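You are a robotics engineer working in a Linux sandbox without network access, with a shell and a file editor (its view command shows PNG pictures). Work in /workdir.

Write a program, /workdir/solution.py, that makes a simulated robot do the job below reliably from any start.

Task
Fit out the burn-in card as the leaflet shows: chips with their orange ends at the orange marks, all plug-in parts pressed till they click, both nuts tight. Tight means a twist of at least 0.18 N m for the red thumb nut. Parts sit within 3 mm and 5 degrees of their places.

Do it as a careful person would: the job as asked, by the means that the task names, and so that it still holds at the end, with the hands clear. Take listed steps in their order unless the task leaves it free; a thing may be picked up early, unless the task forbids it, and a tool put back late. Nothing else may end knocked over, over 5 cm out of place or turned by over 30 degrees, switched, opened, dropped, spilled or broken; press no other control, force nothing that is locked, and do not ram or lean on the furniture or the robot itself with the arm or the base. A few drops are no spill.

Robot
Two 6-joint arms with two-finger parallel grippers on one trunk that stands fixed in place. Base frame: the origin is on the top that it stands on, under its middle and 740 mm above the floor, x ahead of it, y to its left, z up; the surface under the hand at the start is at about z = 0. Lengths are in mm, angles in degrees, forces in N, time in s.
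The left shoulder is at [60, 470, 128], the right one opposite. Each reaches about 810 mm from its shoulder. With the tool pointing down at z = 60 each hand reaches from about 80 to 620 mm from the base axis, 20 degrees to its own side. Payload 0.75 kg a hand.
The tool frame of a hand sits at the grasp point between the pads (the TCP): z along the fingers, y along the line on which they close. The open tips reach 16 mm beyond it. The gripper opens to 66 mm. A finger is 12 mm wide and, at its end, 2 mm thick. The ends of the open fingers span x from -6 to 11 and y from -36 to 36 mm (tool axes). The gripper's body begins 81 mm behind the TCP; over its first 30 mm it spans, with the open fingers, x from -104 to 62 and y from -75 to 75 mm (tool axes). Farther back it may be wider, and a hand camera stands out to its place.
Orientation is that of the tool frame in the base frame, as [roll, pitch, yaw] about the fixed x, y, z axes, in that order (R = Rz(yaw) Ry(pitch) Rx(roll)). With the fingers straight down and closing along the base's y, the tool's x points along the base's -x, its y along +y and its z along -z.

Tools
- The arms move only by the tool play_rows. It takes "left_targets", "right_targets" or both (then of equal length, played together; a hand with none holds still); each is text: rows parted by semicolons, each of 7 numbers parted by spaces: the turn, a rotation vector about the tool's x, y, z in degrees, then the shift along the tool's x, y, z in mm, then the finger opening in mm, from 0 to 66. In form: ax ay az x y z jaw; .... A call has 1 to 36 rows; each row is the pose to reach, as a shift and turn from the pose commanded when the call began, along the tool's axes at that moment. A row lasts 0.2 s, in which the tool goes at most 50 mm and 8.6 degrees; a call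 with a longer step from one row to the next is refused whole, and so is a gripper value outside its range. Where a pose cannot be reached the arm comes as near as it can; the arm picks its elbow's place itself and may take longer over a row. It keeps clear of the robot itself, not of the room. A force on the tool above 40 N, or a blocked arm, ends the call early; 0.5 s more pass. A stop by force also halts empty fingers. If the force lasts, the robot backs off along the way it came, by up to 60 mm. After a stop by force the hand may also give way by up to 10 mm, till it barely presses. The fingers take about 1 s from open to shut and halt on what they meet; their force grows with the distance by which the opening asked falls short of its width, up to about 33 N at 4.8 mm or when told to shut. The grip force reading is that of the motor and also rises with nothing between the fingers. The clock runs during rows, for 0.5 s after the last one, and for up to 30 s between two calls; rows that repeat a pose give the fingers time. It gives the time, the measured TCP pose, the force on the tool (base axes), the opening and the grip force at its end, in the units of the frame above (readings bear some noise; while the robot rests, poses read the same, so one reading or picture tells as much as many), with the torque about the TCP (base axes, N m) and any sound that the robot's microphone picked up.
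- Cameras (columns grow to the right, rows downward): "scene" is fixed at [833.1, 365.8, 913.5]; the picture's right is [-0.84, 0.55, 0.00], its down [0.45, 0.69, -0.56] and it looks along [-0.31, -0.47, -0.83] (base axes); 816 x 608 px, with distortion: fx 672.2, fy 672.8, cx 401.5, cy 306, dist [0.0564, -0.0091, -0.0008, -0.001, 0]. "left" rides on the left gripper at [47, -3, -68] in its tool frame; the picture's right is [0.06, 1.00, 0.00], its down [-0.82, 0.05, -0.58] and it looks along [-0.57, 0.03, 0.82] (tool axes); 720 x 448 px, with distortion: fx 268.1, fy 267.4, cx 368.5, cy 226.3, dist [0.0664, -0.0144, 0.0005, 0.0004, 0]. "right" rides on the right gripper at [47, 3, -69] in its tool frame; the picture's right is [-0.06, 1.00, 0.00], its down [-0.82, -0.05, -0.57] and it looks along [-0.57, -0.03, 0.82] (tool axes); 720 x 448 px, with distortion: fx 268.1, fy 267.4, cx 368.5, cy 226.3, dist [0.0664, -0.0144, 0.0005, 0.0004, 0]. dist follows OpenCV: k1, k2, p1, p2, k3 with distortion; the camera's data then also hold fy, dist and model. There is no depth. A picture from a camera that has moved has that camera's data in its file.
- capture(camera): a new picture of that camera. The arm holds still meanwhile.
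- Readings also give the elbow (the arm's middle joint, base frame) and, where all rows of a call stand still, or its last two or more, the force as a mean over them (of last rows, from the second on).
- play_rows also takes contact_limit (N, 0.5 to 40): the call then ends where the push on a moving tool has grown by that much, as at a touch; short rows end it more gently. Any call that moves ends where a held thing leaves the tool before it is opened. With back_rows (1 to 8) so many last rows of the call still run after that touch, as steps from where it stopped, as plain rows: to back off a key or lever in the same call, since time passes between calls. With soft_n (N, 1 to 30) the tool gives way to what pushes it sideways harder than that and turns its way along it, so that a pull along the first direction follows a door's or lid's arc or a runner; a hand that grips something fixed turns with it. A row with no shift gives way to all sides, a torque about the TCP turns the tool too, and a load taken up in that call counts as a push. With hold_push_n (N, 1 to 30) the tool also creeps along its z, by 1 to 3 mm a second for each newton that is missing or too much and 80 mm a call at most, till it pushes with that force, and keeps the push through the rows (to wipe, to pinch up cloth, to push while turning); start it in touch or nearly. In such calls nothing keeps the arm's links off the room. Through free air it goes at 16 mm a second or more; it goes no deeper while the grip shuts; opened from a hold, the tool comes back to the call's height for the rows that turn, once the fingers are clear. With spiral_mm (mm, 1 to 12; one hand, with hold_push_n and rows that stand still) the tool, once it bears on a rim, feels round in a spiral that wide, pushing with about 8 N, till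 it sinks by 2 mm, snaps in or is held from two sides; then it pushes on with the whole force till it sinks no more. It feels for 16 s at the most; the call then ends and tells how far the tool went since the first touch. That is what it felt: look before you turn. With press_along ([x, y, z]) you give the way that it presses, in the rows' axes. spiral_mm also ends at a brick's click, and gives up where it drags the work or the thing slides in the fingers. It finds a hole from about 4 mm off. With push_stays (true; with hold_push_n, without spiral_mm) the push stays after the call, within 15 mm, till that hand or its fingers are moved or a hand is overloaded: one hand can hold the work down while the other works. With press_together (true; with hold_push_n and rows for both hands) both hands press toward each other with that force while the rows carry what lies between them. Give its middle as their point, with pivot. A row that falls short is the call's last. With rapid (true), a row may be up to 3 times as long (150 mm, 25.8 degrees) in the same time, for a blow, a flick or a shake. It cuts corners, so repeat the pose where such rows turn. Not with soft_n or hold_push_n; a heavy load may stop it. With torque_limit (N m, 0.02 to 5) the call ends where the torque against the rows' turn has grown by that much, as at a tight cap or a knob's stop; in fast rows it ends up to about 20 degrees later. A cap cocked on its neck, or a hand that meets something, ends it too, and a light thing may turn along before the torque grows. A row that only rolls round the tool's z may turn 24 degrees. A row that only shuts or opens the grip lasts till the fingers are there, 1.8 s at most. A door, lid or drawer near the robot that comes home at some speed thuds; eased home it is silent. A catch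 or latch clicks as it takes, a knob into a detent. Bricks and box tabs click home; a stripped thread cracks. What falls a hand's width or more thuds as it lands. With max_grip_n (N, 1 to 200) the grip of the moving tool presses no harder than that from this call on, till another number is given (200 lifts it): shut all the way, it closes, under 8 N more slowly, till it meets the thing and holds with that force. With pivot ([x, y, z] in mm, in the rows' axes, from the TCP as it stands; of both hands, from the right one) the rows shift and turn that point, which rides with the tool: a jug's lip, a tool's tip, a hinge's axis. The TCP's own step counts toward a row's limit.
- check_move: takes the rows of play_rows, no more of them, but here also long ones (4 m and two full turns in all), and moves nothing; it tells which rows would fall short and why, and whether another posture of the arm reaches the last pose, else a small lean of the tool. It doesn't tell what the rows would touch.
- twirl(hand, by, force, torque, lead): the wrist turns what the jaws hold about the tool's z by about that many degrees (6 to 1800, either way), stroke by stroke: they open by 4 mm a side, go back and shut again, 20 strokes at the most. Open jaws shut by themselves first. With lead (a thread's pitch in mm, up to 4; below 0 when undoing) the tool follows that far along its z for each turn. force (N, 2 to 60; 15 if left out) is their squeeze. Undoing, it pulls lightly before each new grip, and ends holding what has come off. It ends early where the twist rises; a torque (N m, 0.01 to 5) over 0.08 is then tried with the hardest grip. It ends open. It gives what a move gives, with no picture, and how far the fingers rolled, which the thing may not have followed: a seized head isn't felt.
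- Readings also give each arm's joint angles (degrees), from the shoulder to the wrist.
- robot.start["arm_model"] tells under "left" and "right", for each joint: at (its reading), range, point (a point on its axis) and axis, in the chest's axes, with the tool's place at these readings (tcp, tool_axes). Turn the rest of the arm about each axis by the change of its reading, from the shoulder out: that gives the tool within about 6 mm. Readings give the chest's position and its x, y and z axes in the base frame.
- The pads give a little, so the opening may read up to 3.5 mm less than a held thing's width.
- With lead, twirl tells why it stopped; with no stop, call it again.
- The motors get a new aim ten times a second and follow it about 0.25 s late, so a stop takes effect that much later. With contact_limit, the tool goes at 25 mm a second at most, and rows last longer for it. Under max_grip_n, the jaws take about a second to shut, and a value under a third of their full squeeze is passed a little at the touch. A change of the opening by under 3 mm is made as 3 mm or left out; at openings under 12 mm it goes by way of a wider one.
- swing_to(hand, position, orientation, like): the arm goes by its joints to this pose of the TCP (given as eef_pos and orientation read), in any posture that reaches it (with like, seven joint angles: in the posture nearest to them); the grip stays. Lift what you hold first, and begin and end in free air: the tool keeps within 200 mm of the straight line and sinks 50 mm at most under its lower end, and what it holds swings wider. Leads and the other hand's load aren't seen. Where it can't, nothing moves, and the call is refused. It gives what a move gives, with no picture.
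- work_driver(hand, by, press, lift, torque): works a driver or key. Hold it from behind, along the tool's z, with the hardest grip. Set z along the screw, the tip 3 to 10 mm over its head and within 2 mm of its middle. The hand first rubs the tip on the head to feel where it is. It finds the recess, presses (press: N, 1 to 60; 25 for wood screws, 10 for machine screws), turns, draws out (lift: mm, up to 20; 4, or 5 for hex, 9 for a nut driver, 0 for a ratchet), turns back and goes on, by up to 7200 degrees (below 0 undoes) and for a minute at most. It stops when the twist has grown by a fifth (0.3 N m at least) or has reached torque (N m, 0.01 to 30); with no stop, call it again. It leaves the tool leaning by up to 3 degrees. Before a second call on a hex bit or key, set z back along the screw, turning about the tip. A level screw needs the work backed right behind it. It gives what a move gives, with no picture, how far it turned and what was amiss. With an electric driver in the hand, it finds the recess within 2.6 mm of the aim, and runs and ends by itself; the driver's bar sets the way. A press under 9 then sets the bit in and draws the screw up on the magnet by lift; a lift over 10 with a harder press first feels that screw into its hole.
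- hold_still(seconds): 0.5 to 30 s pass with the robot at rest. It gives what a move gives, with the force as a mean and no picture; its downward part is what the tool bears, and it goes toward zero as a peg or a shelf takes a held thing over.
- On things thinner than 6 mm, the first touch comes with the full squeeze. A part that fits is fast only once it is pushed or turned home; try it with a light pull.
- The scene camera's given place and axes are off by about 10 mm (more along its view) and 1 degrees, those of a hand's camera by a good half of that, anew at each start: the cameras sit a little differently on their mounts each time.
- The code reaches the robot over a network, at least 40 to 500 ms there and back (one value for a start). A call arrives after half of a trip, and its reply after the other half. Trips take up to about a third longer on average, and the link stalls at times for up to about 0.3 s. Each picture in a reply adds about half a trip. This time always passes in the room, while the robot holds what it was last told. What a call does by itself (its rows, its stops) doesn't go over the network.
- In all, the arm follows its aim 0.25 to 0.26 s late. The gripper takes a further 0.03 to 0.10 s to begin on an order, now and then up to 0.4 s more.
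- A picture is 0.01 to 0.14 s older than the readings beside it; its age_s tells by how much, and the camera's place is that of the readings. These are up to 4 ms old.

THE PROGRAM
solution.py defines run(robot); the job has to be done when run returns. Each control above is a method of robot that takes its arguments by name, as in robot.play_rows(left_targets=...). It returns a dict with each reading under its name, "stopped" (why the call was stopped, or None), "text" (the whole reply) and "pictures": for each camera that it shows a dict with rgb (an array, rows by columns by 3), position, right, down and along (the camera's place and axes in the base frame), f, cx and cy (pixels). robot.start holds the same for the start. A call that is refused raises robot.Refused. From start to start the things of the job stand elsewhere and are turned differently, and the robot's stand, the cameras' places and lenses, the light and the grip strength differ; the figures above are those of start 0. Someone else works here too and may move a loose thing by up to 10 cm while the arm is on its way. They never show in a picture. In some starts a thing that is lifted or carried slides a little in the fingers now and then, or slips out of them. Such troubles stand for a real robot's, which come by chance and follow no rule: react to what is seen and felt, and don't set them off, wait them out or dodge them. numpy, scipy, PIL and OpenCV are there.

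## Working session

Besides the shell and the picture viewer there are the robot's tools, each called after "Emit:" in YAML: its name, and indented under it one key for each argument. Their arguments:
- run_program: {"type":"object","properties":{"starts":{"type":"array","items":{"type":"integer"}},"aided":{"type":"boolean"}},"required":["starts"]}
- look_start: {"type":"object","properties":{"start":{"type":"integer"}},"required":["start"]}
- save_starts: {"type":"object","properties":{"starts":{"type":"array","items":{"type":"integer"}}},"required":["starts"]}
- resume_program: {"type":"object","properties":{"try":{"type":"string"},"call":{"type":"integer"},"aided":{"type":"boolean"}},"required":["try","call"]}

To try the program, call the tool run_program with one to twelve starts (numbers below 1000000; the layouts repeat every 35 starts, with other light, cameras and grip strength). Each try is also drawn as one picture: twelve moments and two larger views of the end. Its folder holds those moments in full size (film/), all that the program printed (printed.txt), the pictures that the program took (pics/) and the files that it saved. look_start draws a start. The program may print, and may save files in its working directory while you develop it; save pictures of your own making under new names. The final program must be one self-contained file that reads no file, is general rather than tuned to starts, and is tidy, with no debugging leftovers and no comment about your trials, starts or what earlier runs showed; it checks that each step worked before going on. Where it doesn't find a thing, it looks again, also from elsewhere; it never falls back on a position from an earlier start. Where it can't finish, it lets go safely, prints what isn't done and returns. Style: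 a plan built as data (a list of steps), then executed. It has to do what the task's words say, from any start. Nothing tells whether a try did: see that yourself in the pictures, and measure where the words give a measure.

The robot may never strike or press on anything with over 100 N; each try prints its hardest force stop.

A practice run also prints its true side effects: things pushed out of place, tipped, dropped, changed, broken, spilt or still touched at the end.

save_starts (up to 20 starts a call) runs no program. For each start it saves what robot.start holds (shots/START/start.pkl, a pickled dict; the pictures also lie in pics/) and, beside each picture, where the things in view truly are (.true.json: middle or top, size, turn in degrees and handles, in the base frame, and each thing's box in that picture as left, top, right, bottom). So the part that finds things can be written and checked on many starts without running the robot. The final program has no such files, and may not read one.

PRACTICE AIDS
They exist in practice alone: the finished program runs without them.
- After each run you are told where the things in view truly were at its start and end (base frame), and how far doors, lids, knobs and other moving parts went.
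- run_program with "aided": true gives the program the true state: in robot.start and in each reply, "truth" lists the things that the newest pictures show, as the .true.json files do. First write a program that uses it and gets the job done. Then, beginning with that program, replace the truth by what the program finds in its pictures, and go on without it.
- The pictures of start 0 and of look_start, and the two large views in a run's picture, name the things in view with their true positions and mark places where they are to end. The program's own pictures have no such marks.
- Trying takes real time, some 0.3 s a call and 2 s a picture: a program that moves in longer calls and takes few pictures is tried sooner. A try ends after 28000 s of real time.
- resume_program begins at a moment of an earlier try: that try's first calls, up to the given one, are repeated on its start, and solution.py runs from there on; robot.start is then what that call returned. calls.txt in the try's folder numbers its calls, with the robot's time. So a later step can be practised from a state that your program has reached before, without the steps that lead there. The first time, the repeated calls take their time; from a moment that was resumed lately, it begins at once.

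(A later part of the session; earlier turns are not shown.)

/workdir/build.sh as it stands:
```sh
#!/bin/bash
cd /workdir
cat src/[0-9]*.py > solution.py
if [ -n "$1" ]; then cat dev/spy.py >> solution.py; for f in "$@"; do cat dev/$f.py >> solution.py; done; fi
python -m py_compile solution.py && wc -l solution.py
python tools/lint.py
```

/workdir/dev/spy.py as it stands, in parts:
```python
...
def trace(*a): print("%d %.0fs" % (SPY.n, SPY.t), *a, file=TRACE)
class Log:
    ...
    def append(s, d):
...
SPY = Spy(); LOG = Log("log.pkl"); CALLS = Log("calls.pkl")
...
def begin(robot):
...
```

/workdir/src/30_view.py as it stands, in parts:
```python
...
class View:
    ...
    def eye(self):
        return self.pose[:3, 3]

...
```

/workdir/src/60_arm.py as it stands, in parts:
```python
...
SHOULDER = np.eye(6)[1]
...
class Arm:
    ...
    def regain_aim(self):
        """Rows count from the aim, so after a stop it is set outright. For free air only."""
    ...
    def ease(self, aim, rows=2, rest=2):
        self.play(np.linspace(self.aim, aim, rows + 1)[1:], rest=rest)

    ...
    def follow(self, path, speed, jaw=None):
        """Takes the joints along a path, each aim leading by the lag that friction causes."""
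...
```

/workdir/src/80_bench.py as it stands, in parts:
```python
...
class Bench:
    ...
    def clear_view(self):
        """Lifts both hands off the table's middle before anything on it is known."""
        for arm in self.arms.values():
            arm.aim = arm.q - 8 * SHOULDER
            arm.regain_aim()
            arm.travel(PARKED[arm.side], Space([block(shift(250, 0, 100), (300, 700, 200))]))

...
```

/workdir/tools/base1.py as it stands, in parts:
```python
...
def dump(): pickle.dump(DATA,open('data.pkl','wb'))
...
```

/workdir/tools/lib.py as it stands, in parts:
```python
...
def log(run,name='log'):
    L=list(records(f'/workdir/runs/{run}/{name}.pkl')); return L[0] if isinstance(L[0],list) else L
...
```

```bash
cd /workdir; for r in 021_start0 021_start1 021_start2 021_start3 021_start5 021_start7 022_start2 022_start4 022_start6 022_start8 022_start9 022_start10 022_start11; do echo "## $r"; grep -E "== (run|tighten|retighten)|stance|stroke|twists|left the tool" runs/$r/trace.txt | cut -c1-200 | awk '{ $2=""; print }' | sed 's/note what=//' | head -40; done
```

```text
## 021_start0
596  == run the nut at S1 down
599  stance side=right q=[ 26.6 13.1 98.7 0.6 68.6 -160. ] lean=0.0
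610  stroke width=27.4 error=[-0.5 0.3 0.1]
617  stroke width=27.6 error=[-2.1 0.2 -0.8]
626  stroke width=27.7 error=[ 1. 0.3 -2.4]
636  stroke width=27.7 error=[-0.6 0.1 -0.6]
651  stroke width=27.7 error=[-1.6 -0. -1.2]
667  stroke width=27.7 error=[ 0.7 0.1 -2.9]
671  == run the nut at S2 down
674  stance side=right q=[ 49.1 44.1 47.3 0.7 89. -160. ] lean=0.0
684  stroke width=28.6 error=[ 1.5 0.1 -0.6]
694  stroke width=27.4 error=[-0.8 -0.2 -2.3]
703  stroke width=27.9 error=[ 1.8 0.5 -2. ]
719  stroke width=27.7 error=[ 0.4 0.2 -1.4]
729  stroke width=27.6 error=[ 0.4 0. -0.3]
740  stroke width=27.9 error=[-0.2 -0.3 -0.6]
744  == tighten the nut at S2
747  stance side=right q=[ 49.1 44.1 47.3 0.7 89. -160. ] lean=0.0
779  twists twists=[0.0, 0.1, 0.11, 0.15, 0.06, 0.09, 0.11, 0.07, 0.06, 0.14, 0.06, 0.11, 0.12, 0.07, 0.13, 0.15, 0.33, 0.26] error=[-0.2 -1. -2. ]
788  twists twists=[0.0, 0.5] error=[-1.1 -0.3 0. ]
792  == tighten the nut at S1
794  stance side=right q=[ 26.6 13.1 98.7 0.6 68.6 -160. ] lean=0.0
838  twists twists=[0.0, 0.16, 0.2, 0.19, 0.23, 0.21, 0.25, 0.25, 0.25, 0.25, 0.27, 0.19, 0.26, 0.24, 0.19, 0.31, 0.26, 0.28, 0.28, 0.29, 0.23, 0.28, 0.26, 0.27, 0.28, 0.23, 0.25, 0.3
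842  == retighten the nut at S2
845  stance side=right q=[ 49.1 44.1 47.3 0.7 89. -160. ] lean=0.0
862  twists twists=[0.0, 0.47] error=[ 2.1 0.2 -1.1]
866  == retighten the nut at S1
868  stance side=right q=[ 26.6 13.1 98.7 0.6 68.6 -160. ] lean=0.0
884  twists twists=[0.0, 0.74] error=[ 2.5 -0.3 0.6]
## 021_start1
## 021_start2
299  TEXT play_rows ['stopped in row 7 (right hand): the held thing left the tool; the commanded pose is now the measured one']
299  STOP play_rows stopped in row 7 (right hand): the held thing left the tool; the commanded pose is now the measured one
299  MISHAP the right arm was stopped: stopped in row 7 (right hand): the held thing left the tool; the commanded pose is now the measured one
1157  == run the nut at S1 down
1160  stance side=right q=[ 48. 21.5 85.9 -1.3 71. -160. ] lean=0.0
1168  stroke width=28.6 error=[-0.8 -0.4 -1.3]
1184  stroke width=27.5 error=[ 0.3 0.5 -0.7]
1195  stroke width=27.7 error=[0.4 0.3 5.7]
1203  stroke width=27.7 error=[-0.7 -0.2 -1.4]
1210  stroke width=27.9 error=[-0.1 -0. -0.5]
1217  stroke width=27.9 error=[-0.1 0.1 -0.2]
1221  == run the nut at S2 down
1224  stance side=left q=[ -50.7 29. 74. 2.6 78.6 -160. ] lean=0.0
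1235  stroke width=27.5 error=[ 0.2 0.1 -1.8]
1249  stroke width=27.7 error=[-0.6 2. -1.9]
1261  stroke width=27.8 error=[ 0.4 -0.3 -1.1]
1269  stroke width=27.9 error=[ 0.1 0.2 -1.5]
1279  stroke width=27.8 error=[ 0.2 0.3 -1.8]
1289  stroke width=27.7 error=[ 0.1 0.2 -0.7]
1293  == tighten the nut at S2
1296  stance side=left q=[ -50.7 29. 74. 2.6 78.6 -160. ] lean=0.0
1321  twists twists=[0.0, 0.05, 0.06, 0.09, 0.1, 0.08, 0.07, 0.11, 0.04, 0.09, 0.04, 0.15, 0.21, 0.29, 0.35, 0.45] error=[-1.1 -0.2 -0.6]
1325  == tighten the nut at S1
1328  stance side=right q=[ 48. 21.5 85.9 -1.3 71. -160. ] lean=0.0
1364  twists twists=[0.0, 0.06, 0.07, 0.1, 0.17, 0.14, 0.19, 0.2, 0.27, 0.19, 0.16, 0.27, 0.27, 0.24, 0.32, 0.27, 0.23, 0.28, 0.22, 0.29, 0.31, 0.26, 0.21, 0.66] error=[ 1.3 -1.2 -2.3
1368  == retighten the nut at S2
1371  stance side=left q=[ -50.7 29. 74. 2.6 78.6 -160. ] lean=0.0
1380  twists twists=[0.0, 0.78] error=[ 0.2 -0.1 -0.1]
1384  == retighten the nut at S1
1387  stance side=right q=[ 48. 21.5 85.9 -1.3 71. -160. ] lean=0.0
1395  twists twists=[0.0, 0.62] error=[ 2.3 0.7 -1.6]
## 021_start3
## 021_start5
783  == run the nut at S1 down
786  stance side=right q=[ 26.7 12.6 99.3 0.4 67.7 -160. ] lean=0.0
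794  stroke width=29.8 error=[-1.2 0.1 -1.9]
809  stroke width=27.9 error=[ 1.3 0.1 -1.8]
817  stroke width=27.9 error=[-0.3 0.1 0.4]
823  stroke width=27.6 error=[ 1.1 0.3 -0.6]
833  stroke width=27.9 error=[-0.6 -0. 0.2]
849  stroke width=27.7 error=[ 0.9 0.2 -2.5]
853  == run the nut at S2 down
856  stance side=right q=[ 49.2 43.7 47.9 0.5 88. -160. ] lean=0.0
874  stroke width=29.1 error=[-0.3 0.2 1. ]
886  stroke width=27.7 error=[ 0.2 0.2 -2.5]
901  stroke width=27.6 error=[-0.3 -0.2 -0.8]
911  stroke width=27.4 error=[ 1.7 0.9 -1. ]
920  stroke width=27.9 error=[1.2 0.5 1.5]
928  stroke width=28.1 error=[-1.3 0.1 -0.5]
932  == tighten the nut at S2
935  stance side=right q=[ 49.2 43.7 47.9 0.5 88. -160. ] lean=0.0
969  twists twists=[0.0, 0.09, 0.09, 0.06, 0.06, 0.08, 0.06, 0.06, 0.04, 0.03, 0.07, 0.06, 0.06, 0.13, 0.24, 0.32, 0.39] error=[-0. 0. -4.6]
973  == tighten the nut at S1
975  stance side=right q=[ 26.7 12.6 99.3 0.4 67.7 -160. ] lean=0.0
1009  twists twists=[0.0, 0.1, 0.1, 0.11, 0.13, 0.15, 0.15, 0.21, 0.2, 0.17, 0.2, 0.26, 0.23, 0.27, 0.24, 0.2, 0.19, 0.23, 0.28, 0.26, 0.26, 0.19, 0.21, 0.31, 0.66] error=[-0.3 1.3 -
1013  == retighten the nut at S2
1016  stance side=right q=[ 49.2 43.7 47.9 0.5 88. -160. ] lean=0.0
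1031  twists twists=[0.0, 0.19, 0.67] error=[ 0. -0.1 -1.3]
1035  == retighten the nut at S1
1037  stance side=right q=[ 26.7 12.6 99.3 0.4 67.7 -160. ] lean=0.0
1048  twists twists=[0.0, 0.16, 0.67] error=[ 1.4 -0.4 0.1]
## 021_start7
615  == run the nut at S1 down
618  stance side=right q=[ 32.2 17.7 91.8 0.9 71.5 -160. ] lean=0.0
625  stroke width=29.7 error=[-1.1 0.4 -1.2]
638  stroke width=28.1 error=[-0.2 0.5 -3. ]
650  stroke width=27.6 error=[-1.8 -0.1 -2.3]
663  stroke width=27.6 error=[ 0.4 0.4 -0.7]
672  stroke width=27.8 error=[ 0.2 0.2 -1. ]
680  stroke width=27.6 error=[ 2.3 0.7 -1.8]
684  == run the nut at S2 down
687  stance side=left q=[ -53.6 51.8 32.6 -0.3 87.8 -160. ] lean=4.0
700  == run the nut at S2 down
702  stance side=left q=[ -53.6 51.8 32.6 -0.3 87.8 -160. ] lean=4.0
713  stroke width=26.0 error=[ -1. 3.2 -10.2]
714  TEXT play_rows ['stopped in row 10 (left hand): the held thing left the tool; the commanded pose is now the measured one']
714  STOP play_rows stopped in row 10 (left hand): the held thing left the tool; the commanded pose is now the measured one
717  == tighten the nut at S2
721  stance side=left q=[ -53.6 51.8 32.6 -0.3 87.8 -160. ] lean=4.0
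746  twists twists=[0.0, 0.08, 0.02, 0.11, 0.06, 0.05, 0.1, 0.07, 0.13, 0.08, 0.11, 0.28, 0.43] error=[-3.4 -4.9 -8.2]
751  == tighten the nut at S2
753  stance side=left q=[ -54.4 52.1 32.1 0.2 92.1 -160. ] lean=0.0
780  twists twists=[0.0, 0.1, 0.11, 0.09, 0.1, 0.09, 0.05, 0.05, 0.05, 0.11, 0.09, 0.05, 0.1, 0.17, 0.36, 0.45] error=[ 0.7 0.1 -9. ]
784  == tighten the nut at S2
787  stance side=left q=[ -54.4 52.1 32.1 0.2 92.1 -160. ] lean=0.0
816  twists twists=[0.0, 0.12, 0.09, 0.06, 0.04, 0.06, 0.12, 0.08, 0.09, 0.06, 0.05, 0.05, 0.05, 0.08, 0.04, 0.07, 0.02] error=[-1.1 0.4 -1.7]
842  twists twists=[0.0, 0.08, 0.06, 0.07, 0.06, 0.04, 0.03, 0.04, 0.04, 0.04, 0.04, 0.04, 0.05, 0.04, 0.05, 0.07, 0.06] error=[-1.2 -0.2 3. ]
863  twists twists=[0.0, 0.06, 0.06, 0.11, 0.09, 0.08, 0.09, 0.04, 0.07, 0.06, 0.08, 0.08, 0.04, 0.07, 0.06, 0.09, 0.08] error=[-0.9 -0.1 -1. ]
889  twists twists=[0.0, 0.12, 0.05, 0.08, 0.06, 0.05, 0.03, 0.12, 0.05, 0.09, 0.06, 0.06, 0.05, 0.09, 0.08, 0.03, 0.05] error=[-1.2 -0.1 -5.4]
905  twists twists=[0.0, 0.05, 0.41] error=[ -0.2 1. -10.3]
909  == tighten the nut at S1
912  stance side=right q=[ 33.3 18.2 91.2 0.9 71.8 -160. ] lean=0.0
939  twists twists=[0.0, 0.01, 0.05, 0.04, 0.09, 0.1, 0.06, 0.07, 0.03, 0.06, 0.09, 0.06, 0.07, 0.03, 0.04, 0.11, 0.23] error=[-0.7 0.4 -3.1]
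949  twists twists=[0.0, 0.4] error=[ 0.1 -0.1 -1.9]
953  == retighten the nut at S2
956  stance side=left q=[ -54.4 52.1 32.1 0.2 92.1 -160. ] lean=0.0
984  twists twists=[0.0, 0.12, 0.11, 0.18, 0.15, 0.14, 0.22, 0.22, 0.21, 0.28, 0.25, 0.27, 0.28, 0.3, 0.27, 0.35, 0.37, 0.37, 0.4] error=[-0. -1.4 -1. ]
988  == retighten the nut at S1
991  stance side=right q=[ 33.3 18.2 91.2 0.9 71.8 -160. ] lean=0.0
1005  twists twists=[0.0, 0.38, 0.82] error=[-1.8 0.6 -2. ]
## 022_start2
165  TEXT play_rows ['stopped in row 13 (right hand): the held thing left the tool; the commanded pose is now the measured one']
165  STOP play_rows stopped in row 13 (right hand): the held thing left the tool; the commanded pose is now the measured one
165  MISHAP the right arm was stopped: stopped in row 13 (right hand): the held thing left the tool; the commanded pose is now the measured one
1344  == run the nut at S1 down
1347  stance side=right q=[ 48.7 21.3 85.9 -1.3 71.2 -160. ] lean=0.0
1355  stroke width=28.3 error=[ 0.4 0.6 -0.1]
1362  stroke width=27.7 error=[-0.4 0. -0.5]
1377  stroke width=27.6 error=[ 1.1 0.6 -1. ]
1387  stroke width=27.8 error=[-0.3 -0.2 -0.6]
1401  stroke width=27.8 error=[-0.2 -0.4 -2.5]
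1408  stroke width=27.6 error=[-0.1 0. -1. ]
1412  == run the nut at S2 down
1415  stance side=left q=[ -50.5 28.3 74.8 2.6 78.6 -160. ] lean=0.0
1426  stroke width=27.5 error=[-0.7 1.8 -1. ]
1443  stroke width=27.7 error=[ 0.4 -1.8 -1.8]
1457  stroke width=27.7 error=[ 0.3 -1.2 -2.2]
1472  stroke width=27.6 error=[-0.7 2. -2.9]
1490  stroke width=28.0 error=[-0.5 1.7 -1.5]
1500  stroke width=27.8 error=[ 0.3 -1.2 -2.6]
1504  == tighten the nut at S2
1507  stance side=left q=[ -50.5 28.3 74.8 2.6 78.6 -160. ] lean=0.0
1532  twists twists=[0.0, 0.06, 0.05, 0.03, 0.05, 0.07, 0.05, 0.06, 0.07, 0.03, 0.02, 0.04, 0.04, 0.09, 0.15, 0.25, 0.41] error=[ 0.6 0.5 -2.2]
1536  == tighten the nut at S1
1539  stance side=right q=[ 48.7 21.3 85.9 -1.3 71.2 -160. ] lean=0.0
1567  twists twists=[0.0, 0.06, 0.1, 0.11, 0.11, 0.16, 0.09, 0.13, 0.16, 0.16, 0.17, 0.16, 0.15, 0.19, 0.16, 0.19, 0.14, 0.16, 0.19, 0.37, 0.68] error=[ 0.1 0.6 -1.1]
1571  == retighten the nut at S2
1574  stance side=left q=[ -50.5 28.3 74.8 2.6 78.6 -160. ] lean=0.0
1592  twists twists=[0.0, 0.09, 0.54] error=[-0.1 0.9 0.4]
1596  == retighten the nut at S1
1599  stance side=right q=[ 48.7 21.3 85.9 -1.3 71.2 -160. ] lean=0.0
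1614  twists twists=[0.0, 0.31, 0.68] error=[ 0.6 0.6 -0.5]
## 022_start4
## 022_start6
## 022_start8
## 022_start9
## 022_start10
## 022_start11
```

```bash
cd /workdir/tools; cat > noise.py <<'E'
from lib import *
rows=[]
for run in ['022_start0','022_start2','022_start4','022_start6','022_start8','022_start9','022_start10','022_start11']:
    prev=None
    for d in log(run,'calls'):
        if prev is not None and prev['side']==d['side'] and d['n']==prev['n']+1:
            da=d['aims'][-1]-prev['aims'][-1]
            rows.append((d['extra'].split('<')[1],d['extra'].split('<')[2],prev['extra'].split('<')[1],da,d['q']-d['q0'],d['aims'][-1]-d['q'],d['q'],d['side'],len(d['aims']),prev['aims'][-1]-prev['q']))
        prev=d
pickle.dump(rows,open('/tmp/rows.pkl','wb'))
# calls with no aim change in joints 0..4
for name in set((r[0],r[1]) for r in rows):
    R=[r for r in rows if (r[0],r[1])==name and np.abs(r[3][:5]).max()<1e-6]
    if len(R)>8:
        dq=np.array([r[4] for r in R]); print(name,len(R),'std',dq[:,:5].std(0),'frac>.15',(np.abs(dq[:,:5])>.15).mean(0))
print('wrist-only steps by elbow angle')
R=[r for r in rows if r[0]=='step' and np.abs(r[3][:3]).max()<1e-6]
for lo,hi in ((20,45),(45,60),(60,80),(80,100),(100,125),(125,160)):
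    dq=np.array([r[4] for r in R if lo<=r[6][2]<hi])
    if len(dq): print(lo,hi,len(dq),dq[:,:3].mean(0),dq[:,:3].std(0),np.corrcoef(dq[:,1],dq[:,2])[0,1].round(2))
print('shoulder-only steps')
R=[r for r in rows if r[0]=='step' and np.abs(np.delete(r[3],1)).max()<1e-6]
for lo,hi in ((20,45),(45,60),(60,80),(80,100),(100,125),(125,160)):
    dq=np.array([r[4] for r in R if lo<=r[6][2]<hi])
    if len(dq): print(lo,hi,len(dq),dq.mean(0),dq.std(0),np.corrcoef(dq[:,4],dq[:,2])[0,1].round(2))
E
python noise.py
```

```text
('pick', 'fetch') 142 std [0.05 0.09 0.08 0.1  0.14] frac>.15 [0.01 0.15 0.08 0.08 0.2 ]
('clasp', 'run_down') 19 std [0.06 0.14 0.11 0.08 0.17] frac>.15 [0.   0.42 0.21 0.   0.42]
('tighten', 'run') 195 std [0.04 0.05 0.1  0.07 0.11] frac>.15 [0.01 0.03 0.1  0.04 0.14]
('run_down', 'run') 37 std [0.06 0.1  0.11 0.07 0.14] frac>.15 [0.05 0.24 0.14 0.08 0.27]
('let_go', 'plug_in') 43 std [0.03 0.03 0.1  0.08 0.19] frac>.15 [0.   0.   0.07 0.12 0.35]
('let_go', 'set_down') 46 std [0.06 0.03 0.22 0.17 0.24] frac>.15 [0.04 0.   0.07 0.15 0.2 ]
('free_hands', 'withdraw') 25 std [0.01 0.02 0.05 0.03 0.06] frac>.15 [0. 0. 0. 0. 0.]
('wind_back', 'run_down') 15 std [0.03 0.02 0.06 0.08 0.11] frac>.15 [0.   0.   0.   0.07 0.13]
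('step', 'lower') 12 std [0.01 0.02 0.04 0.01 0.05] frac>.15 [0. 0. 0. 0. 0.]
('let_go', 'lay_on') 32 std [0.02 0.03 0.12 0.08 0.19] frac>.15 [0.   0.   0.16 0.06 0.31]
('unhand', 'tighten') 14 std [0.03 0.05 0.07 0.06 0.08] frac>.15 [0.   0.   0.07 0.   0.07]
('travel', 'bring') 15 std [0.03 0.11 0.16 0.14 0.14] frac>.15 [0.  0.2 0.2 0.2 0.2]
('unhand', 'run_down') 19 std [0.02 0.02 0.06 0.06 0.18] frac>.15 [0.   0.   0.   0.05 0.37]
('free_hands', 'recover') 46 std [0.01 0.03 0.06 0.08 0.1 ] frac>.15 [0.   0.   0.02 0.02 0.11]
('clasp', 'tighten') 17 std [0.06 0.2  0.21 0.09 0.27] frac>.15 [0.18 0.18 0.12 0.12 0.29]
wrist-only steps by elbow angle
20 45 71 [-0.    0.06 -0.04] [0.02 0.14 0.33] -0.44
45 60 212 [ 0.    0.08 -0.04] [0.02 0.14 0.2 ] -0.63
60 80 436 [-0.    0.06 -0.02] [0.03 0.1  0.11] -0.49
80 100 260 [ 0.    0.06 -0.01] [0.03 0.08 0.07] -0.42
100 125 111 [-0.    0.07  0.01] [0.03 0.09 0.06] -0.32
125 160 73 [0.   0.08 0.01] [0.09 0.11 0.05] -0.11
shoulder-only steps
20 45 264 [ 0.    0.13  0.04 -0.01 -0.03  0.01] [0.05 0.58 0.47 0.11 0.41 0.16] -0.9
45 60 613 [ 0.    0.17  0.03  0.   -0.04 -0.01] [0.05 0.48 0.28 0.12 0.29 0.13] -0.78
60 80 1142 [ 0.    0.19  0.03 -0.01 -0.04  0.01] [0.04 0.47 0.19 0.17 0.23 0.19] -0.71
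80 100 583 [ 0.    0.3   0.04 -0.   -0.06  0.01] [0.04 0.5  0.15 0.18 0.22 0.2 ] -0.64
100 125 227 [ 0.    0.57  0.04 -0.   -0.06 -0.01] [0.06 0.5  0.12 0.16 0.19 0.19] -0.64
125 160 86 [ 0.02  0.82  0.02 -0.02 -0.03  0.01] [0.1  0.61 0.11 0.34 0.22 0.33] -0.57
```

```bash
cd /workdir; cat > dev/ikx.py <<'E'
def run(robot):
    bench = begin(robot); bench.clear_view(); arm = bench.arms["left"]; out = []
    q0 = np.array([15, 33, 42, 0, 100, 0.]); arm.follow([q0], 40.); a0 = arm.aim.copy()
    def swing(aim):
        arm.aim, arm.aim_known = aim, False; arm.regain_aim()
    for name, mover in (("r2+2", lambda a: arm.ease(a, 2, 2)), ("r1+0", lambda a: arm.ease(a, 1, 0)), ("r8+2", lambda a: arm.ease(a, 8, 2)), ("r2+14", lambda a: arm.ease(a, 2, 14)), ("swing", swing)):
        for d in (np.eye(6)[4] * .8, SHOULDER * -2.6):
            for k in range(8):
                t = SPY.t; mover(a0 + d * (1 - k % 2)); out.append((name, d, k, arm.q - a0, SPY.t - t))
                trace(name, k, np.round(arm.q - a0, 2).tolist(), "%.1f" % (SPY.t - t))
    pickle.dump(out, open("out.pkl", "wb"))
E
./build.sh ikx
```

```text
2539 solution.py
undefined {} attrs {'ravel': 693}
unused ['checkpoint']
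```

Emit:
run_program:
  starts: [0]
  aided: true

```text
start 0: the program ran to its end; ended at 178 s after 85 calls; force stops 0; side effects: none; picture: runs/023_start0/film.png
truly, at the start (base frame, mm): burn-in card middle [475.0, -170.0, 46.0], turned 90.0 degrees; heat sink middle [517.0, -514.0, 22.0], turned -102.0 degrees; heat sink middle [612.0, -567.0, 22.0], turned -171.0 degrees; heat sink middle [643.0, -434.0, 25.0], turned 76.0 degrees; heat sink middle [496.0, -366.0, 22.0], turned -97.0 degrees; clamp bar middle [380.0, 140.0, 21.0], turned 90.0 degrees; chip carrier middle [430.0, -514.0, 16.0], turned 126.0 degrees; chip carrier middle [608.0, -504.0, 16.0], turned 175.0 degrees; chip carrier middle [558.0, -456.0, 16.0], turned -65.0 degrees; chip carrier middle [590.0, -375.0, 16.0], turned -26.0 degrees; yellow load module middle [410.0, -445.0, 22.0], turned 90.0 degrees; red load module middle [376.0, -506.0, 17.0], turned -20.0 degrees; white load module middle [288.0, -483.0, 9.0], turned -158.0 degrees; blue load module middle [290.0, -403.0, 9.0], turned 105.0 degrees; orange fuse holder middle [451.0, 219.0, 15.0], turned 166.0 degrees; orange fuse holder middle [435.0, 119.0, 15.0], turned -63.0 degrees
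truly, at the end (base frame, mm): burn-in card middle [475.0, -170.0, 46.0], turned 90.0 degrees; heat sink middle [517.0, -514.0, 22.0], turned -102.0 degrees; heat sink middle [612.0, -567.0, 22.0], turned -171.0 degrees; heat sink middle [643.0, -434.0, 25.0], turned 76.0 degrees; heat sink middle [496.0, -366.0, 22.0], turned -97.0 degrees; clamp bar middle [380.0, 140.0, 21.0], turned 90.0 degrees; chip carrier middle [430.0, -514.0, 16.0], turned 126.0 degrees; chip carrier middle [608.0, -504.0, 16.0], turned 175.0 degrees; chip carrier middle [558.0, -456.0, 16.0], turned -65.0 degrees; chip carrier middle [590.0, -375.0, 16.0], turned -26.0 degrees; yellow load module middle [410.0, -445.0, 22.0], turned 90.0 degrees; red load module middle [376.0, -506.0, 17.0], turned -20.0 degrees; white load module middle [288.0, -483.0, 9.0], turned -158.0 degrees; blue load module middle [290.0, -403.0, 9.0], turned 105.0 degrees; orange fuse holder middle [451.0, 219.0, 15.0], turned 166.0 degrees; orange fuse holder middle [435.0, 119.0, 15.0], turned -63.0 degrees
```

```bash
cd /workdir; cut -d' ' -f3- runs/023_start0/trace.txt | tail -82
```

```text
r2+2 0 [0.22, 0.4, 0.63, 0.01, 0.84, -0.02] 1.6
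r2+2 1 [0.18, 0.9, -0.13, 0.1, 0.53, 0.16] 1.5
r2+2 2 [0.23, 0.87, -0.0, 0.01, 0.82, 0.09] 1.6
r2+2 3 [0.2, 0.97, -0.11, 0.03, 0.6, -0.13] 1.6
r2+2 4 [0.21, 0.93, 0.0, 0.0, 0.74, 0.17] 1.6
r2+2 5 [0.21, 0.94, 0.08, 0.01, 0.56, 0.07] 1.6
r2+2 6 [0.16, 0.96, 0.48, 0.02, 0.73, -0.07] 1.5
r2+2 7 [0.16, 0.9, 0.42, 0.02, 0.27, -0.07] 1.6
r2+2 0 [0.12, -0.28, 0.24, -0.0, 0.22, 0.09] 1.6
r2+2 1 [0.11, 0.2, 0.4, 0.11, -0.12, 0.09] 1.6
r2+2 2 [0.14, -0.57, 0.5, 0.0, -0.04, 0.1] 1.6
r2+2 3 [0.11, 0.1, 0.48, 0.01, 0.02, -0.02] 1.6
r2+2 4 [0.03, -0.5, 0.3, 0.03, 0.3, -0.2] 1.6
r2+2 5 [0.03, 0.81, -0.08, 0.03, 0.47, -0.2] 1.6
r2+2 6 [0.02, -0.4, 0.15, -0.07, 0.06, -0.23] 1.5
r2+2 7 [0.03, 0.18, 0.37, 0.13, -0.18, -0.19] 1.6
r1+0 0 [0.03, 0.51, 0.38, -0.09, 0.4, -0.02] 1.0
r1+0 1 [0.0, 0.67, 0.3, -0.08, 0.51, -0.05] 1.0
r1+0 2 [0.04, 0.77, 0.17, -0.09, 0.62, -0.02] 1.1
r1+0 3 [0.04, 0.84, 0.05, -0.09, 0.67, -0.01] 1.0
r1+0 4 [0.0, 0.96, -0.14, -0.08, 1.16, -0.05] 1.0
r1+0 5 [-0.0, 1.02, -0.27, 0.12, 0.83, -0.02] 1.0
r1+0 6 [-0.0, 1.0, -0.25, 0.12, 0.93, -0.02] 1.0
r1+0 7 [-0.0, 1.06, -0.22, 0.12, 0.73, -0.02] 1.0
r1+0 0 [0.03, -0.12, -0.15, 0.11, 0.54, 0.01] 1.0
r1+0 1 [0.01, 0.7, -0.17, 0.11, 0.46, -0.01] 1.0
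r1+0 2 [0.01, -0.32, -0.13, 0.01, 0.13, -0.02] 1.0
r1+0 3 [0.01, -0.2, 1.24, 0.01, -0.64, -0.03] 1.0
r1+0 4 [-0.0, -0.99, 1.27, 0.01, -0.5, -0.04] 1.0
r1+0 5 [-0.02, -0.89, 2.71, 0.11, -1.33, -0.04] 1.1
r1+0 6 [-0.02, -1.38, 2.47, 0.02, -0.84, -0.06] 0.9
r1+0 7 [-0.03, -0.25, 2.07, 0.02, -0.63, -0.06] 1.2
r8+2 0 [-0.0, 0.64, 0.26, 0.02, 0.98, -0.03] 2.8
r8+2 1 [-0.01, 0.92, -0.03, 0.01, 0.47, -0.05] 2.8
r8+2 2 [0.01, 0.87, 0.25, 0.01, 0.47, -0.03] 2.8
r8+2 3 [0.04, 0.91, 0.1, 0.11, 0.47, 0.02] 2.8
r8+2 4 [-0.0, 0.82, 0.34, 0.14, 0.66, -0.21] 2.8
r8+2 5 [-0.02, 1.09, -0.24, 0.14, 0.83, -0.23] 2.7
r8+2 6 [-0.02, 1.13, -0.11, 0.13, 1.04, -0.13] 2.8
r8+2 7 [0.02, 1.14, 0.58, 0.03, -0.36, -0.12] 2.8
r8+2 0 [0.02, -0.13, -0.09, 0.03, 0.38, -0.21] 2.8
r8+2 1 [-0.01, 0.87, -0.02, 0.03, 0.45, -0.24] 2.8
r8+2 2 [0.01, -0.76, 0.36, 0.02, -0.1, -0.12] 2.8
r8+2 3 [0.01, 0.92, -0.15, 0.04, 0.33, -0.22] 2.8
r8+2 4 [-0.01, -0.14, -0.23, 0.04, 0.27, -0.24] 2.8
r8+2 5 [0.01, 0.68, 0.11, 0.03, -0.03, -0.22] 2.8
r8+2 6 [0.0, -0.14, -0.14, 0.14, 0.38, -0.21] 2.7
r8+2 7 [0.01, 0.41, -0.02, 0.14, -0.02, -0.21] 2.8
r2+14 0 [-0.01, 0.71, 0.15, 0.14, 0.85, -0.22] 4.0
r2+14 1 [-0.03, 1.5, -1.07, 0.14, 1.02, -0.24] 4.0
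r2+14 2 [-0.02, 1.47, -0.8, 0.14, 1.11, -0.23] 4.0
r2+14 3 [-0.02, 1.51, -0.88, 0.14, 1.06, -0.23] 3.9
r2+14 4 [-0.01, 1.46, -0.52, 0.14, 1.26, -0.22] 4.0
r2+14 5 [0.03, 1.51, -0.44, 0.03, 0.51, -0.2] 4.0
r2+14 6 [0.01, 1.5, -0.21, 0.03, 1.1, -0.22] 4.0
r2+14 7 [0.02, 1.49, -0.4, 0.03, 0.81, -0.21] 4.0
r2+14 0 [-0.0, -0.0, -0.49, 0.04, 0.57, -0.23] 4.0
r2+14 1 [0.0, 0.71, -0.17, 0.03, 0.13, -0.23] 4.0
r2+14 2 [-0.01, -0.23, -0.0, 0.14, -0.06, -0.22] 4.0
r2+14 3 [0.03, 1.02, -0.3, -0.11, 0.47, 0.17] 4.0
r2+14 4 [0.05, -0.39, -0.29, -0.02, 0.46, 0.21] 3.9
r2+14 5 [0.02, 0.81, -0.61, -0.01, 0.29, 0.18] 4.0
r2+14 6 [0.0, -0.4, -0.08, 0.1, 0.28, 0.09] 4.0
r2+14 7 [0.04, 0.55, -0.07, -0.0, 0.0, 0.11] 4.0
swing 0 [0.06, 0.67, 0.31, 0.0, 0.48, 0.12] 1.0
swing 1 [0.05, 0.64, 0.58, 0.0, -0.05, 0.11] 1.0
swing 2 [0.04, 0.66, 0.56, 0.0, 0.34, 0.1] 1.0
swing 3 [0.04, 0.7, 0.49, 0.01, 0.46, 0.1] 1.0
swing 4 [0.05, 0.68, 0.42, 0.01, 0.99, 0.11] 1.1
swing 5 [0.03, 0.65, 0.44, 0.0, -0.01, 0.09] 1.0
swing 6 [0.02, 0.53, 1.12, 0.01, -0.15, 0.08] 1.0
swing 7 [0.02, 0.68, 0.48, 0.0, 0.02, 0.08] 1.0
swing 0 [0.05, -0.55, 0.67, -0.11, -0.12, 0.19] 1.0
swing 1 [0.05, 0.57, 0.23, 0.0, 0.25, 0.11] 1.1
swing 2 [0.07, -0.37, 0.46, -0.11, 0.09, 0.21] 1.0
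swing 3 [0.04, 0.43, 0.23, -0.11, 0.3, 0.18] 1.0
swing 4 [0.04, -0.5, 0.4, -0.12, 0.08, 0.18] 1.1
swing 5 [0.02, 0.07, 0.47, -0.11, -0.07, 0.16] 1.0
swing 6 [0.04, -0.87, 0.66, -0.01, -0.19, 0.1] 1.1
swing 7 [0.05, 0.59, 0.46, 0.0, 0.14, 0.11] 1.0
```

```bash
cd /workdir; for s in 4 6 8; do echo "## $s"; awk '/== clamp bar/{p=1} p' runs/022_start$s/trace.txt | grep -v "TEXT" | cut -c1-200 | head -48; done
```

```text
## 4
469 743s == clamp bar at the studs
474 753s   refit clamp  n2 m1.10 tilt4 [362.5 218.2  20.1] moved 0
474 753s move clamp bar [362.5 218.2  20.1] z [0.1 0.  1. ] left w20 [0. 0. 0.] 30>30 c1.3 final
483 768s   note what=pick error=[-1.   0.1 -0.6 -0.4 -0.1  0.1] depth=8.4
487 777s   hold [-0.   0.   0.1 -0.  -0.1  0. ] [-8.   0.1 -4.7  0.   0.2 -0. ] [(25, 43), (29, 43)]
487 777s   card [-0.  -0.2 -0.2  0.1  0.1  0. ] 90 102
494 786s   hold [-0.1  0.   0.3  0.   0.2  0. ] [-7.   0.1 -3.9  0.   0.3  0. ] [(29, 48), (33, 46)]
494 786s   card [-0.2 -0.1 -0.1  0.1  0.2 -0. ] 73 87
502 797s   line hop=(0, 0) error=[-1.3  0.3  1.1  0.3  0.1 -0.2]
505 802s   touch below=4.1 error=[ 1.5 -0.5 -4.1  0.4 -0.3  0.2]
506 802s   hold [-0.4  0.1  0.6 -0.  -0.5  0. ] [-8.2  0.2 -3.6 -0.  -1.   0.1] [(27, 43), (34, 43)]
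506 802s   touch below=4.1 corner=2.0 error=[ 1.5 -0.5 -4.1  0.4 -0.3  0.2] clicked=False
511 807s   hold [-0.5  0.1  0.8 -0.  -0.8  0. ] [-9.2  0.2 -4.  -0.  -1.   0.1] [(29, 43), (35, 43)]
511 807s   card [-0.2 -0.2 -0.3  0.2  0.1 -0. ] 79 87
521 821s   line hop=(0, 0) error=[ 0.4 -0.1  3.  -0.7  0.1  0.2]
524 825s   touch below=2.7 error=[ 1.9 -0.7 -2.7 -0.5  0.1  0.4]
525 825s   hold [-0.9  0.   1.5  0.  -1.8 -0.1] [-9.1  0.1 -3.4  0.  -2.3  0. ] [(28, 44), (34, 41)]
525 825s   touch below=2.7 corner=2.2 error=[ 1.9 -0.7 -2.7 -0.5  0.1  0.4] clicked=False
529 830s   hold [-0.3  0.1  0.4 -0.  -0.2  0.1] [-0.3  0.1  0.5 -0.  -0.2  0.1] [(28, 43), (28, 42)]
529 830s   card [-0.1 -0.  -0.3 -0.   0.1 -0.1] 83 92
537 839s   hold [-0.3  0.1  0.5 -0.  -0.2  0. ] [-10.2   0.1  -5.8  -0.   -0.5   0.1] [(27, 47), (33, 41)]
537 839s   card [-0.2 -0.2 -0.3  0.1  0.1 -0. ] 77 87
545 849s   hold [-0.3  0.1  0.4 -0.  -0.2  0.1] [-6.4  0.1 -3.8 -0.  -0.2  0.1] [(28, 47), (30, 44)]
545 849s   card [-0.  -0.1  0.1  0.1  0.2 -0.1] 76 88
553 860s   line hop=(1, 0) error=[ 0.6 -0.6  0.1  0.2 -0.4 -0.1]
557 866s   touch below=7.3 error=[ 0.4 -0.3 -7.3  0.8 -0.  -0.1]
558 866s   hold [-0.   0.   0.  -0.  -1.1  0.1] [-0.   0.   0.  -0.  -1.2  0.1] [(35, 36), (35, 36)]
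558 866s   touch below=7.3 corner=-2.2 error=[ 0.4 -0.3 -7.3  0.8 -0.  -0.1] clicked=False
562 871s   hold [-0.  -0.   0.1  0.   0.1 -0. ] [-0.  -0.   0.   0.   0.1 -0. ] [(30, 43), (30, 43)]
562 871s   card [-0.2 -0.  -0.2  0.1  0.2 -0. ] 78 90
565 874s   hold [-0.1 -0.   0.1 -0.  -0.2  0.1] [-0.1  0.   0.1 -0.  -0.2  0.1] [(35, 36), (35, 36)]
565 874s   card [-0.   0.2 -0.  -0.1  0.1 -0.2] 84 92
572 882s   hold [ 0.1  0.  -0.2  0.  -0.1 -0. ] [ 0.1 -0.  -0.2  0.  -0.1 -0. ] [(32, 35), (32, 35)]
572 882s   card [ 0.1 -0.5 -0.2  0.1  0.1  0. ] 91 97
577 888s   hold [ 0.1  0.  -0.1 -0.  -0.   0. ] [ 0.1  0.  -0.1 -0.  -0.1  0. ] [(32, 36), (32, 36)]
577 888s   card [-0.1 -0.3 -0.3  0.1  0.   0. ] 86 91
577 888s MISHAP the left arm cannot reach that far
577 888s == recover
581 893s   hold [-0.6  0.2  0.9  0.1  0.6 -0.1] [-1.1  0.3  1.6  0.1  1.2 -0.1] [(27, 44), (28, 43)]
583 899s   hold [-1.2  1.7  2.1  0.8  0.6 -0.9] [ 8.5  1.5  8.4  0.9  0.3 -0.9] [(30, 47), (34, 42)]
593 914s   down error=[-0.6 -0.8 -1.7  0.1 -0.1 -0. ] left=-1.9
596 919s == clamp bar at the studs
600 923s   refit clamp  n2 m0.84 tilt0 [291.8 214.    1.5] moved 59
604 927s   refit clamp  n2 m1.30 tilt2 [290.4 232.9   2.1] moved 19
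604 927s move clamp bar [290.4 232.9   6.7] z [-0. -0.  1.] left w20 [0. 0. 0.] 31>30 c1.3 final
616 945s   note what=pick error=[ 0.2 -0.   0.8 -0.7 -0.3  0.5] depth=7.8
620 954s   hold [ 0.  0. -0.  0.  0. -0.] [-7.3 -0.1 -4.3  0.  -0.5  0.1] [(28, 44), (32, 43)]
620 954s   card [ 0.1 -0.2 -0.4  0.2  0.1  0. ] 92 102
## 6
475 899s == clamp bar at the studs
480 911s   refit clamp  n2 m1.24 tilt0 [388.9 218.7  19.1] moved 2
480 911s move clamp bar [388.9 218.7  19.1] z [-0. -0.  1.] left w20 [0. 0. 2.] 45>45 c2.2 final
487 926s   note what=pick error=[ 0.3  0.6  0.6 -0.3 -0.2 -0. ] depth=6.6
491 936s   hold [-0.  -0.   0.  -0.   0.1  0. ] [ 2.7 -0.   2.2  0.  -0.2  0.1] [(39, 54), (41, 49)]
491 936s   card [-0.5  0.1  0.   0.1  0.2 -0.1] 106 108
491 936s MISHAP the left arm cannot reach that far
491 936s == recover
494 940s   hold [ 0.3  0.   0.3  0.   0.  -0. ] [ 6.9 -0.   6.5  0.  -0.2  0. ] [(41, 54), (41, 51)]
496 946s   hold [ 0.9  0.  -0.8  0.  -1.2 -0.1] [ 9.  -0.3  8.  -0.  -1.  -0.1] [(37, 57), (41, 53)]
504 961s   down error=[ 0.3 -0.  -1.5  1.1  0.5  0.2] left=-2.2
507 967s == clamp bar at the studs
511 972s   refit clamp  n2 m0.84 tilt1 [259.1 316.3   2.1] moved 46
515 978s   refit clamp  n2 m1.29 tilt1 [259.3 315.6   1.6] moved 1
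515 978s move clamp bar [259.3 315.6   5.3] z [-0. -0.  1.] left w20 [0. 0. 2.] 45>45 c2.2 final
525 997s   note what=pick error=[ 1.  -1.  -0.1 -0.2 -0.7 -0.7] depth=6.8
529 1007s   hold [ 0.1 -0.  -0.1 -0.   0.   0. ] [ 0.1 -0.1 -0.1 -0.   0.   0. ] [(42, 46), (42, 46)]
529 1007s   card [-0.3 -0.  -0.   0.1  0.2 -0.2] 109 112
539 1024s   hold [-0.1  0.1  0.2  0.   0.5 -0. ] [10.4  0.1  8.7  0.   0.8 -0.1] [(37, 50), (43, 47)]
539 1024s   card [-0.1 -1.1  0.2 -0.   0.1 -0.2] 76 78
539 1024s MISHAP the left arm cannot reach that far
539 1024s == recover
543 1029s   hold [-0.1  0.1  0.1  0.   0.1 -0. ] [7.  0.1 6.6 0.1 0.8 0. ] [(31, 53), (38, 49)]
545 1037s   hold [-2.   0.6  2.6  0.3  1.5 -0.3] [ 5.8  0.6  8.8  0.3  1.6 -0.3] [(36, 53), (43, 50)]
552 1050s   down error=[-1.3  0.  -2.9 -0.1  0.   0.4] left=-2.8
555 1055s == clamp bar at the studs
559 1061s   refit clamp  n2 m0.73 tilt0 [322.9 266.1   1.6] moved 61
563 1067s   refit clamp  n2 m1.38 tilt1 [322.8 265.3   2.5] moved 1
563 1067s move clamp bar [322.8 265.3   5.4] z [-0. -0.  1.] left w20 [0. 0. 2.] 45>45 c2.5 final
575 1090s   note what=pick error=[ 0.  -0.2 -0.2  0.2  1.3  0.1] depth=6.9
579 1098s   hold [ 0.4 -0.1 -0.4 -0.  -0.1  0. ] [ 0.4 -0.1 -0.4 -0.  -0.2  0. ] [(35, 54), (35, 54)]
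579 1098s   card [-0.3  0.  -0.1  0.1  0.2 -0.1] 113 116
579 1098s MISHAP the left arm cannot reach that far
579 1098s == recover
582 1101s   hold [-0.   0.   0.   0.  -0.1  0. ] [ 3.  -0.1  1.9 -0.  -0.5  0.1] [(33, 57), (35, 52)]
584 1108s   hold [-0.2  0.   0.2  0.   0.1 -0. ] [ 7.4  0.   7.5 -0.  -0.   0. ] [(38, 57), (43, 53)]
590 1119s   down error=[-0.4  0.5 -2.4  0.1 -0.1 -0.1] left=-2.5
593 1125s == clamp bar at the studs
597 1130s   refit clamp  n2 m1.20 tilt2 [245.7 302.8   4.1] moved 47
601 1136s   refit clamp  n2 m1.39 tilt1 [245.9 302.9   2.8] moved 1
601 1136s move clamp bar [245.9 302.9   5.5] z [0. 0. 1.] left w20 [0. 0. 2.] 45>45 c2.2 final
614 1161s   note what=pick error=[-0.  -0.3  0.8 -0.4 -0.3  0. ] depth=7.1
618 1171s   hold [-0.1  0.   0.1 -0.  -0.4  0. ] [-10.   -0.  -10.   -0.   -0.4   0. ] [(39, 52), (41, 49)]
618 1171s   card [-0.3  0.   0.   0.2  0.2 -0.1] 105 107
624 1181s   hold [ 0.5 -0.  -0.5  0.1  1.2 -0.2] [-4.1 -0.1 -5.7  0.2  1.6 -0.1] [(40, 57), (41, 53)]
624 1181s   card [-0.4 -0.3 -0.2  0.   0.3 -0.1] 128 130
630 1191s   line hop=(0, 0) error=[ 0.1 -0.3  3.4 -0.  -0.2  0. ]
635 1200s   touch below=8.5 error=[-1.  -0.3 -8.5  0.6  0.5 -0.2]
## 8
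446 711s == clamp bar at the studs
451 721s   refit clamp  n2 m1.16 tilt5 [337.1 286.   18.8] moved 2
451 721s move clamp bar [337.1 286.   18.8] z [-0.1  0.   1. ] left w20 [ 0. -0. -2.] 15>15 c0.7 final
461 737s   note what=pick error=[ 1.2 -0.9  0.8 -0.7 -0.6  0.1] depth=10.9
465 746s   hold [-1.   0.  -0.2 -0.  -0.  -0. ] [-11.7   0.   -3.1   0.    0.   -0. ] [(37, 50), (40, 49)]
465 746s   card [-0.  -0.1 -0.2  0.   0.1  0. ] 98 105
470 752s   hold [0.4 0.  0.1 0.1 0.1 0. ] [0.4 0.  0.1 0.1 0.1 0. ] [(41, 55), (41, 55)]
470 752s   card [-0.2 -0.2 -0.2 -0.   0.1 -0. ] 81 91
481 767s   line hop=(0, 0) error=[ 0.1 -0.4  1.  -0.2 -0.6  0.1]
485 773s   touch below=9.3 error=[ 0.   0.7 -9.3  0.8 -0.1  0. ]
486 773s   hold [-0.1  0.   0.2  0.  -0.7 -0. ] [-12.5   0.   -4.    0.   -1.   -0. ] [(33, 47), (37, 43)]
486 773s   touch below=9.3 corner=-0.8 error=[ 0.   0.7 -9.3  0.8 -0.1  0. ] clicked=False
490 777s   hold [-0.2  0.   0.6  0.  -0.8 -0. ] [-9.9  0.1 -2.8  0.  -0.9 -0. ] [(31, 47), (37, 45)]
490 777s   card [-0.2  0.1 -0.2  0.   0.2  0. ] 79 89
493 780s   hold [ 0.   0.  -0.   0.  -0.1 -0. ] [-6.   0.  -2.2  0.   0.  -0. ] [(32, 47), (34, 42)]
493 780s   card [-0.1 -0.2 -0.3 -0.1  0.1 -0.1] 84 87
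497 784s   hold [ 0.  -0.  -0.1  0.  -0.1 -0. ] [-9.   0.  -3.3  0.   0.1 -0. ] [(30, 47), (37, 46)]
497 784s   card [-0.1 -0.2 -0.2 -0.2  0.1 -0.1] 85 92
502 790s   hold [ 0.  -0.  -0.1 -0.  -0.3  0. ] [-12.    0.1  -4.3  -0.    0.    0. ] [(30, 47), (35, 45)]
502 790s   card [ 0.2 -0.  -0.5 -0.   0.1 -0. ] 85 88
510 801s   line hop=(0, 0) error=[ 0.7  0.2  1.1 -0.3 -0.8  0.1]
514 807s   touch below=6.1 error=[ 0.5 -1.6 -6.1 -0.2 -0.6 -0.3]
515 807s   hold [-0.2  0.   0.5 -0.  -1.   0.1] [-7.5  0.  -2.7 -0.  -1.3  0.1] [(28, 46), (33, 45)]
515 807s   touch below=6.1 corner=0.2 error=[ 0.5 -1.6 -6.1 -0.2 -0.6 -0.3] clicked=False
523 817s   hold [-0.1 -0.   0.2  0.  -0.2 -0. ] [-11.2   0.   -4.7  -0.   -0.3   0. ] [(28, 44), (34, 43)]
523 817s   card [-0.2 -0.3 -0.2 -0.2  0.1 -0.2] 89 93
529 824s   hold [-0.  -0.   0.1  0.  -0.  -0. ] [-0.1 -0.   0.1  0.  -0.1 -0. ] [(31, 45), (31, 46)]
529 824s   card [-0.1 -0.2 -0.2  0.   0.2 -0.1] 84 92
537 835s   line hop=(1, 0) error=[ 0.3 -1.4  1.7  0.1 -0.4 -0.2]
539 838s   touch below=10.4 error=[ -0.3  -1.4 -10.4   0.9   0.3  -0.3]
540 838s   hold [-0.6  0.1  1.1 -0.  -1.3  0. ] [-11.6   0.   -4.7  -0.   -2.    0. ] [(30, 44), (34, 39)]
540 838s   touch below=10.4 corner=1.0 error=[ -0.3  -1.4 -10.4   0.9   0.3  -0.3] clicked=False
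544 842s   hold [-0.8  0.1  1.4 -0.  -1.6  0.1] [-11.8   0.1  -4.5  -0.   -2.3   0.1] [(30, 44), (33, 40)]
544 842s   card [ 0.1  0.1 -0.6  0.   0.1 -0. ] 84 91
548 847s   hold [-0.8  0.   1.4 -0.  -1.6  0. ] [-1.   0.1  1.7 -0.  -2.   0. ] [(30, 44), (30, 44)]
548 847s   card [-0.5 -0.2 -0.2 -0.1  0.2 -0.1] 91 98
556 858s   line hop=(-1, 0) error=[ 0.9 -0.4  3.2 -0.7 -0.2  0. ]
561 865s   touch below=9.2 error=[ 0.7  0.1 -9.2  0.2  0.7  0. ]
562 865s   hold [-1.3  0.   2.  -0.  -2.   0.1] [-6.5 -0.1  0.7  0.1 -4.6 -0.1] [(24, 44), (31, 41)]
562 865s   touch below=9.2 corner=3.9 error=[ 0.7  0.1 -9.2  0.2  0.7  0. ] clicked=False
567 871s   hold [-1.4  0.1  2.2 -0.1 -2.3  0.1] [-2.7 -0.1  3.8  0.1 -4.8 -0.1] [(21, 44), (29, 44)]
567 871s   card [ 0.  -0.1 -0.1 -0.1  0.2 -0.1] 87 96
570 874s   hold [-0.1  0.   0.1 -0.  -0.   0. ] [-9.   0.  -6.  -0.  -0.2  0. ] [(28, 42), (33, 43)]
570 874s   card [-0.3 -0.4  0.2 -0.1  0.2 -0.1] 89 98
573 877s   hold [-0.1  0.   0.2 -0.  -0.3  0. ] [-1.8  0.  -1.5  0.   0.  -0. ] [(33, 37), (34, 36)]
573 877s   card [-0.3 -0.3  0.2 -0.   0.3 -0.1] 94 100
577 882s   hold [ 0.1 -0.  -0.1  0.   0.  -0. ] [-9.5 -0.  -7.1 -0.   0.4  0. ] [(30, 43), (33, 36)]
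577 882s   card [-0.3 -0.4 -0.1 -0.1  0.3 -0.1] 104 112
```

```bash
cd /workdir/tools; python hv.py 022_start4 487,506,558,562 2 0 0 720 448 1.1; cp ../view/a.png ../view/b.png;  python hv.py 022_start8 465,486,515,562 2 0 0 720 448 1.1
```

```text
487 [-0.05  0.01  0.08 -0.   -0.12  0.01] [-7.99  0.05 -4.71  0.04  0.22 -0.03] [(25, 43), (29, 43)] [([422.0, -69.0, 118.0], 1, [112.0, 124.0])] [ 406.65 -135.18  116.91]
506 [-0.37  0.1   0.64 -0.01 -0.49  0.04] [-8.21  0.16 -3.63 -0.01 -1.01  0.13] [(27, 43), (34, 43)] [([422.0, -26.0, 94.0], 2, [84.0, 104.0])] [406.19 -92.34  92.62]
558 [-0.01  0.01  0.02 -0.04 -1.09  0.06] [-0.03  0.01  0.04 -0.05 -1.21  0.07] [(35, 36), (35, 36)] [([421.0, -22.0, 92.0], 5, [76.0, 107.0])] [405.09 -49.93  90.6 ]
562 [-0.04 -0.    0.06  0.01  0.07 -0.01] [-0.03 -0.01  0.04  0.01  0.11 -0.02] [(30, 43), (30, 43)] [([420.0, -22.0, 102.0], 4, [88.0, 117.0])] [404.41 -85.4   98.98]
465 [-1.02  0.01 -0.24 -0.02 -0.03 -0.03] [-11.71   0.01  -3.1    0.03   0.01  -0.01] [(37, 50), (40, 49)] [([370.0, -20.0, 120.0], 1, [114.0, 126.0])] [378.59 -42.85 119.98]
486 [-0.07  0.    0.22  0.   -0.65 -0.01] [-12.47   0.05  -3.99   0.02  -1.03  -0.  ] [(33, 47), (37, 43)] [([370.0, 1.0, 88.0], 6, [70.0, 106.0])] [378.98 -35.24  85.17]
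515 [-0.22  0.04  0.5  -0.02 -0.97  0.06] [-7.53  0.02 -2.67 -0.03 -1.33  0.08] [(28, 46), (33, 45)] [([371.0, 11.0, 90.0], 5, [74.0, 106.0])] [379.53 -32.73  87.45]
562 [-1.3   0.03  2.02 -0.04 -2.04  0.07] [-6.51 -0.13  0.68  0.05 -4.58 -0.09] [(24, 44), (31, 41)] [([371.0, 28.0, 88.0], 7, [66.0, 110.0])] [379.24 -29.01  84.56]
```

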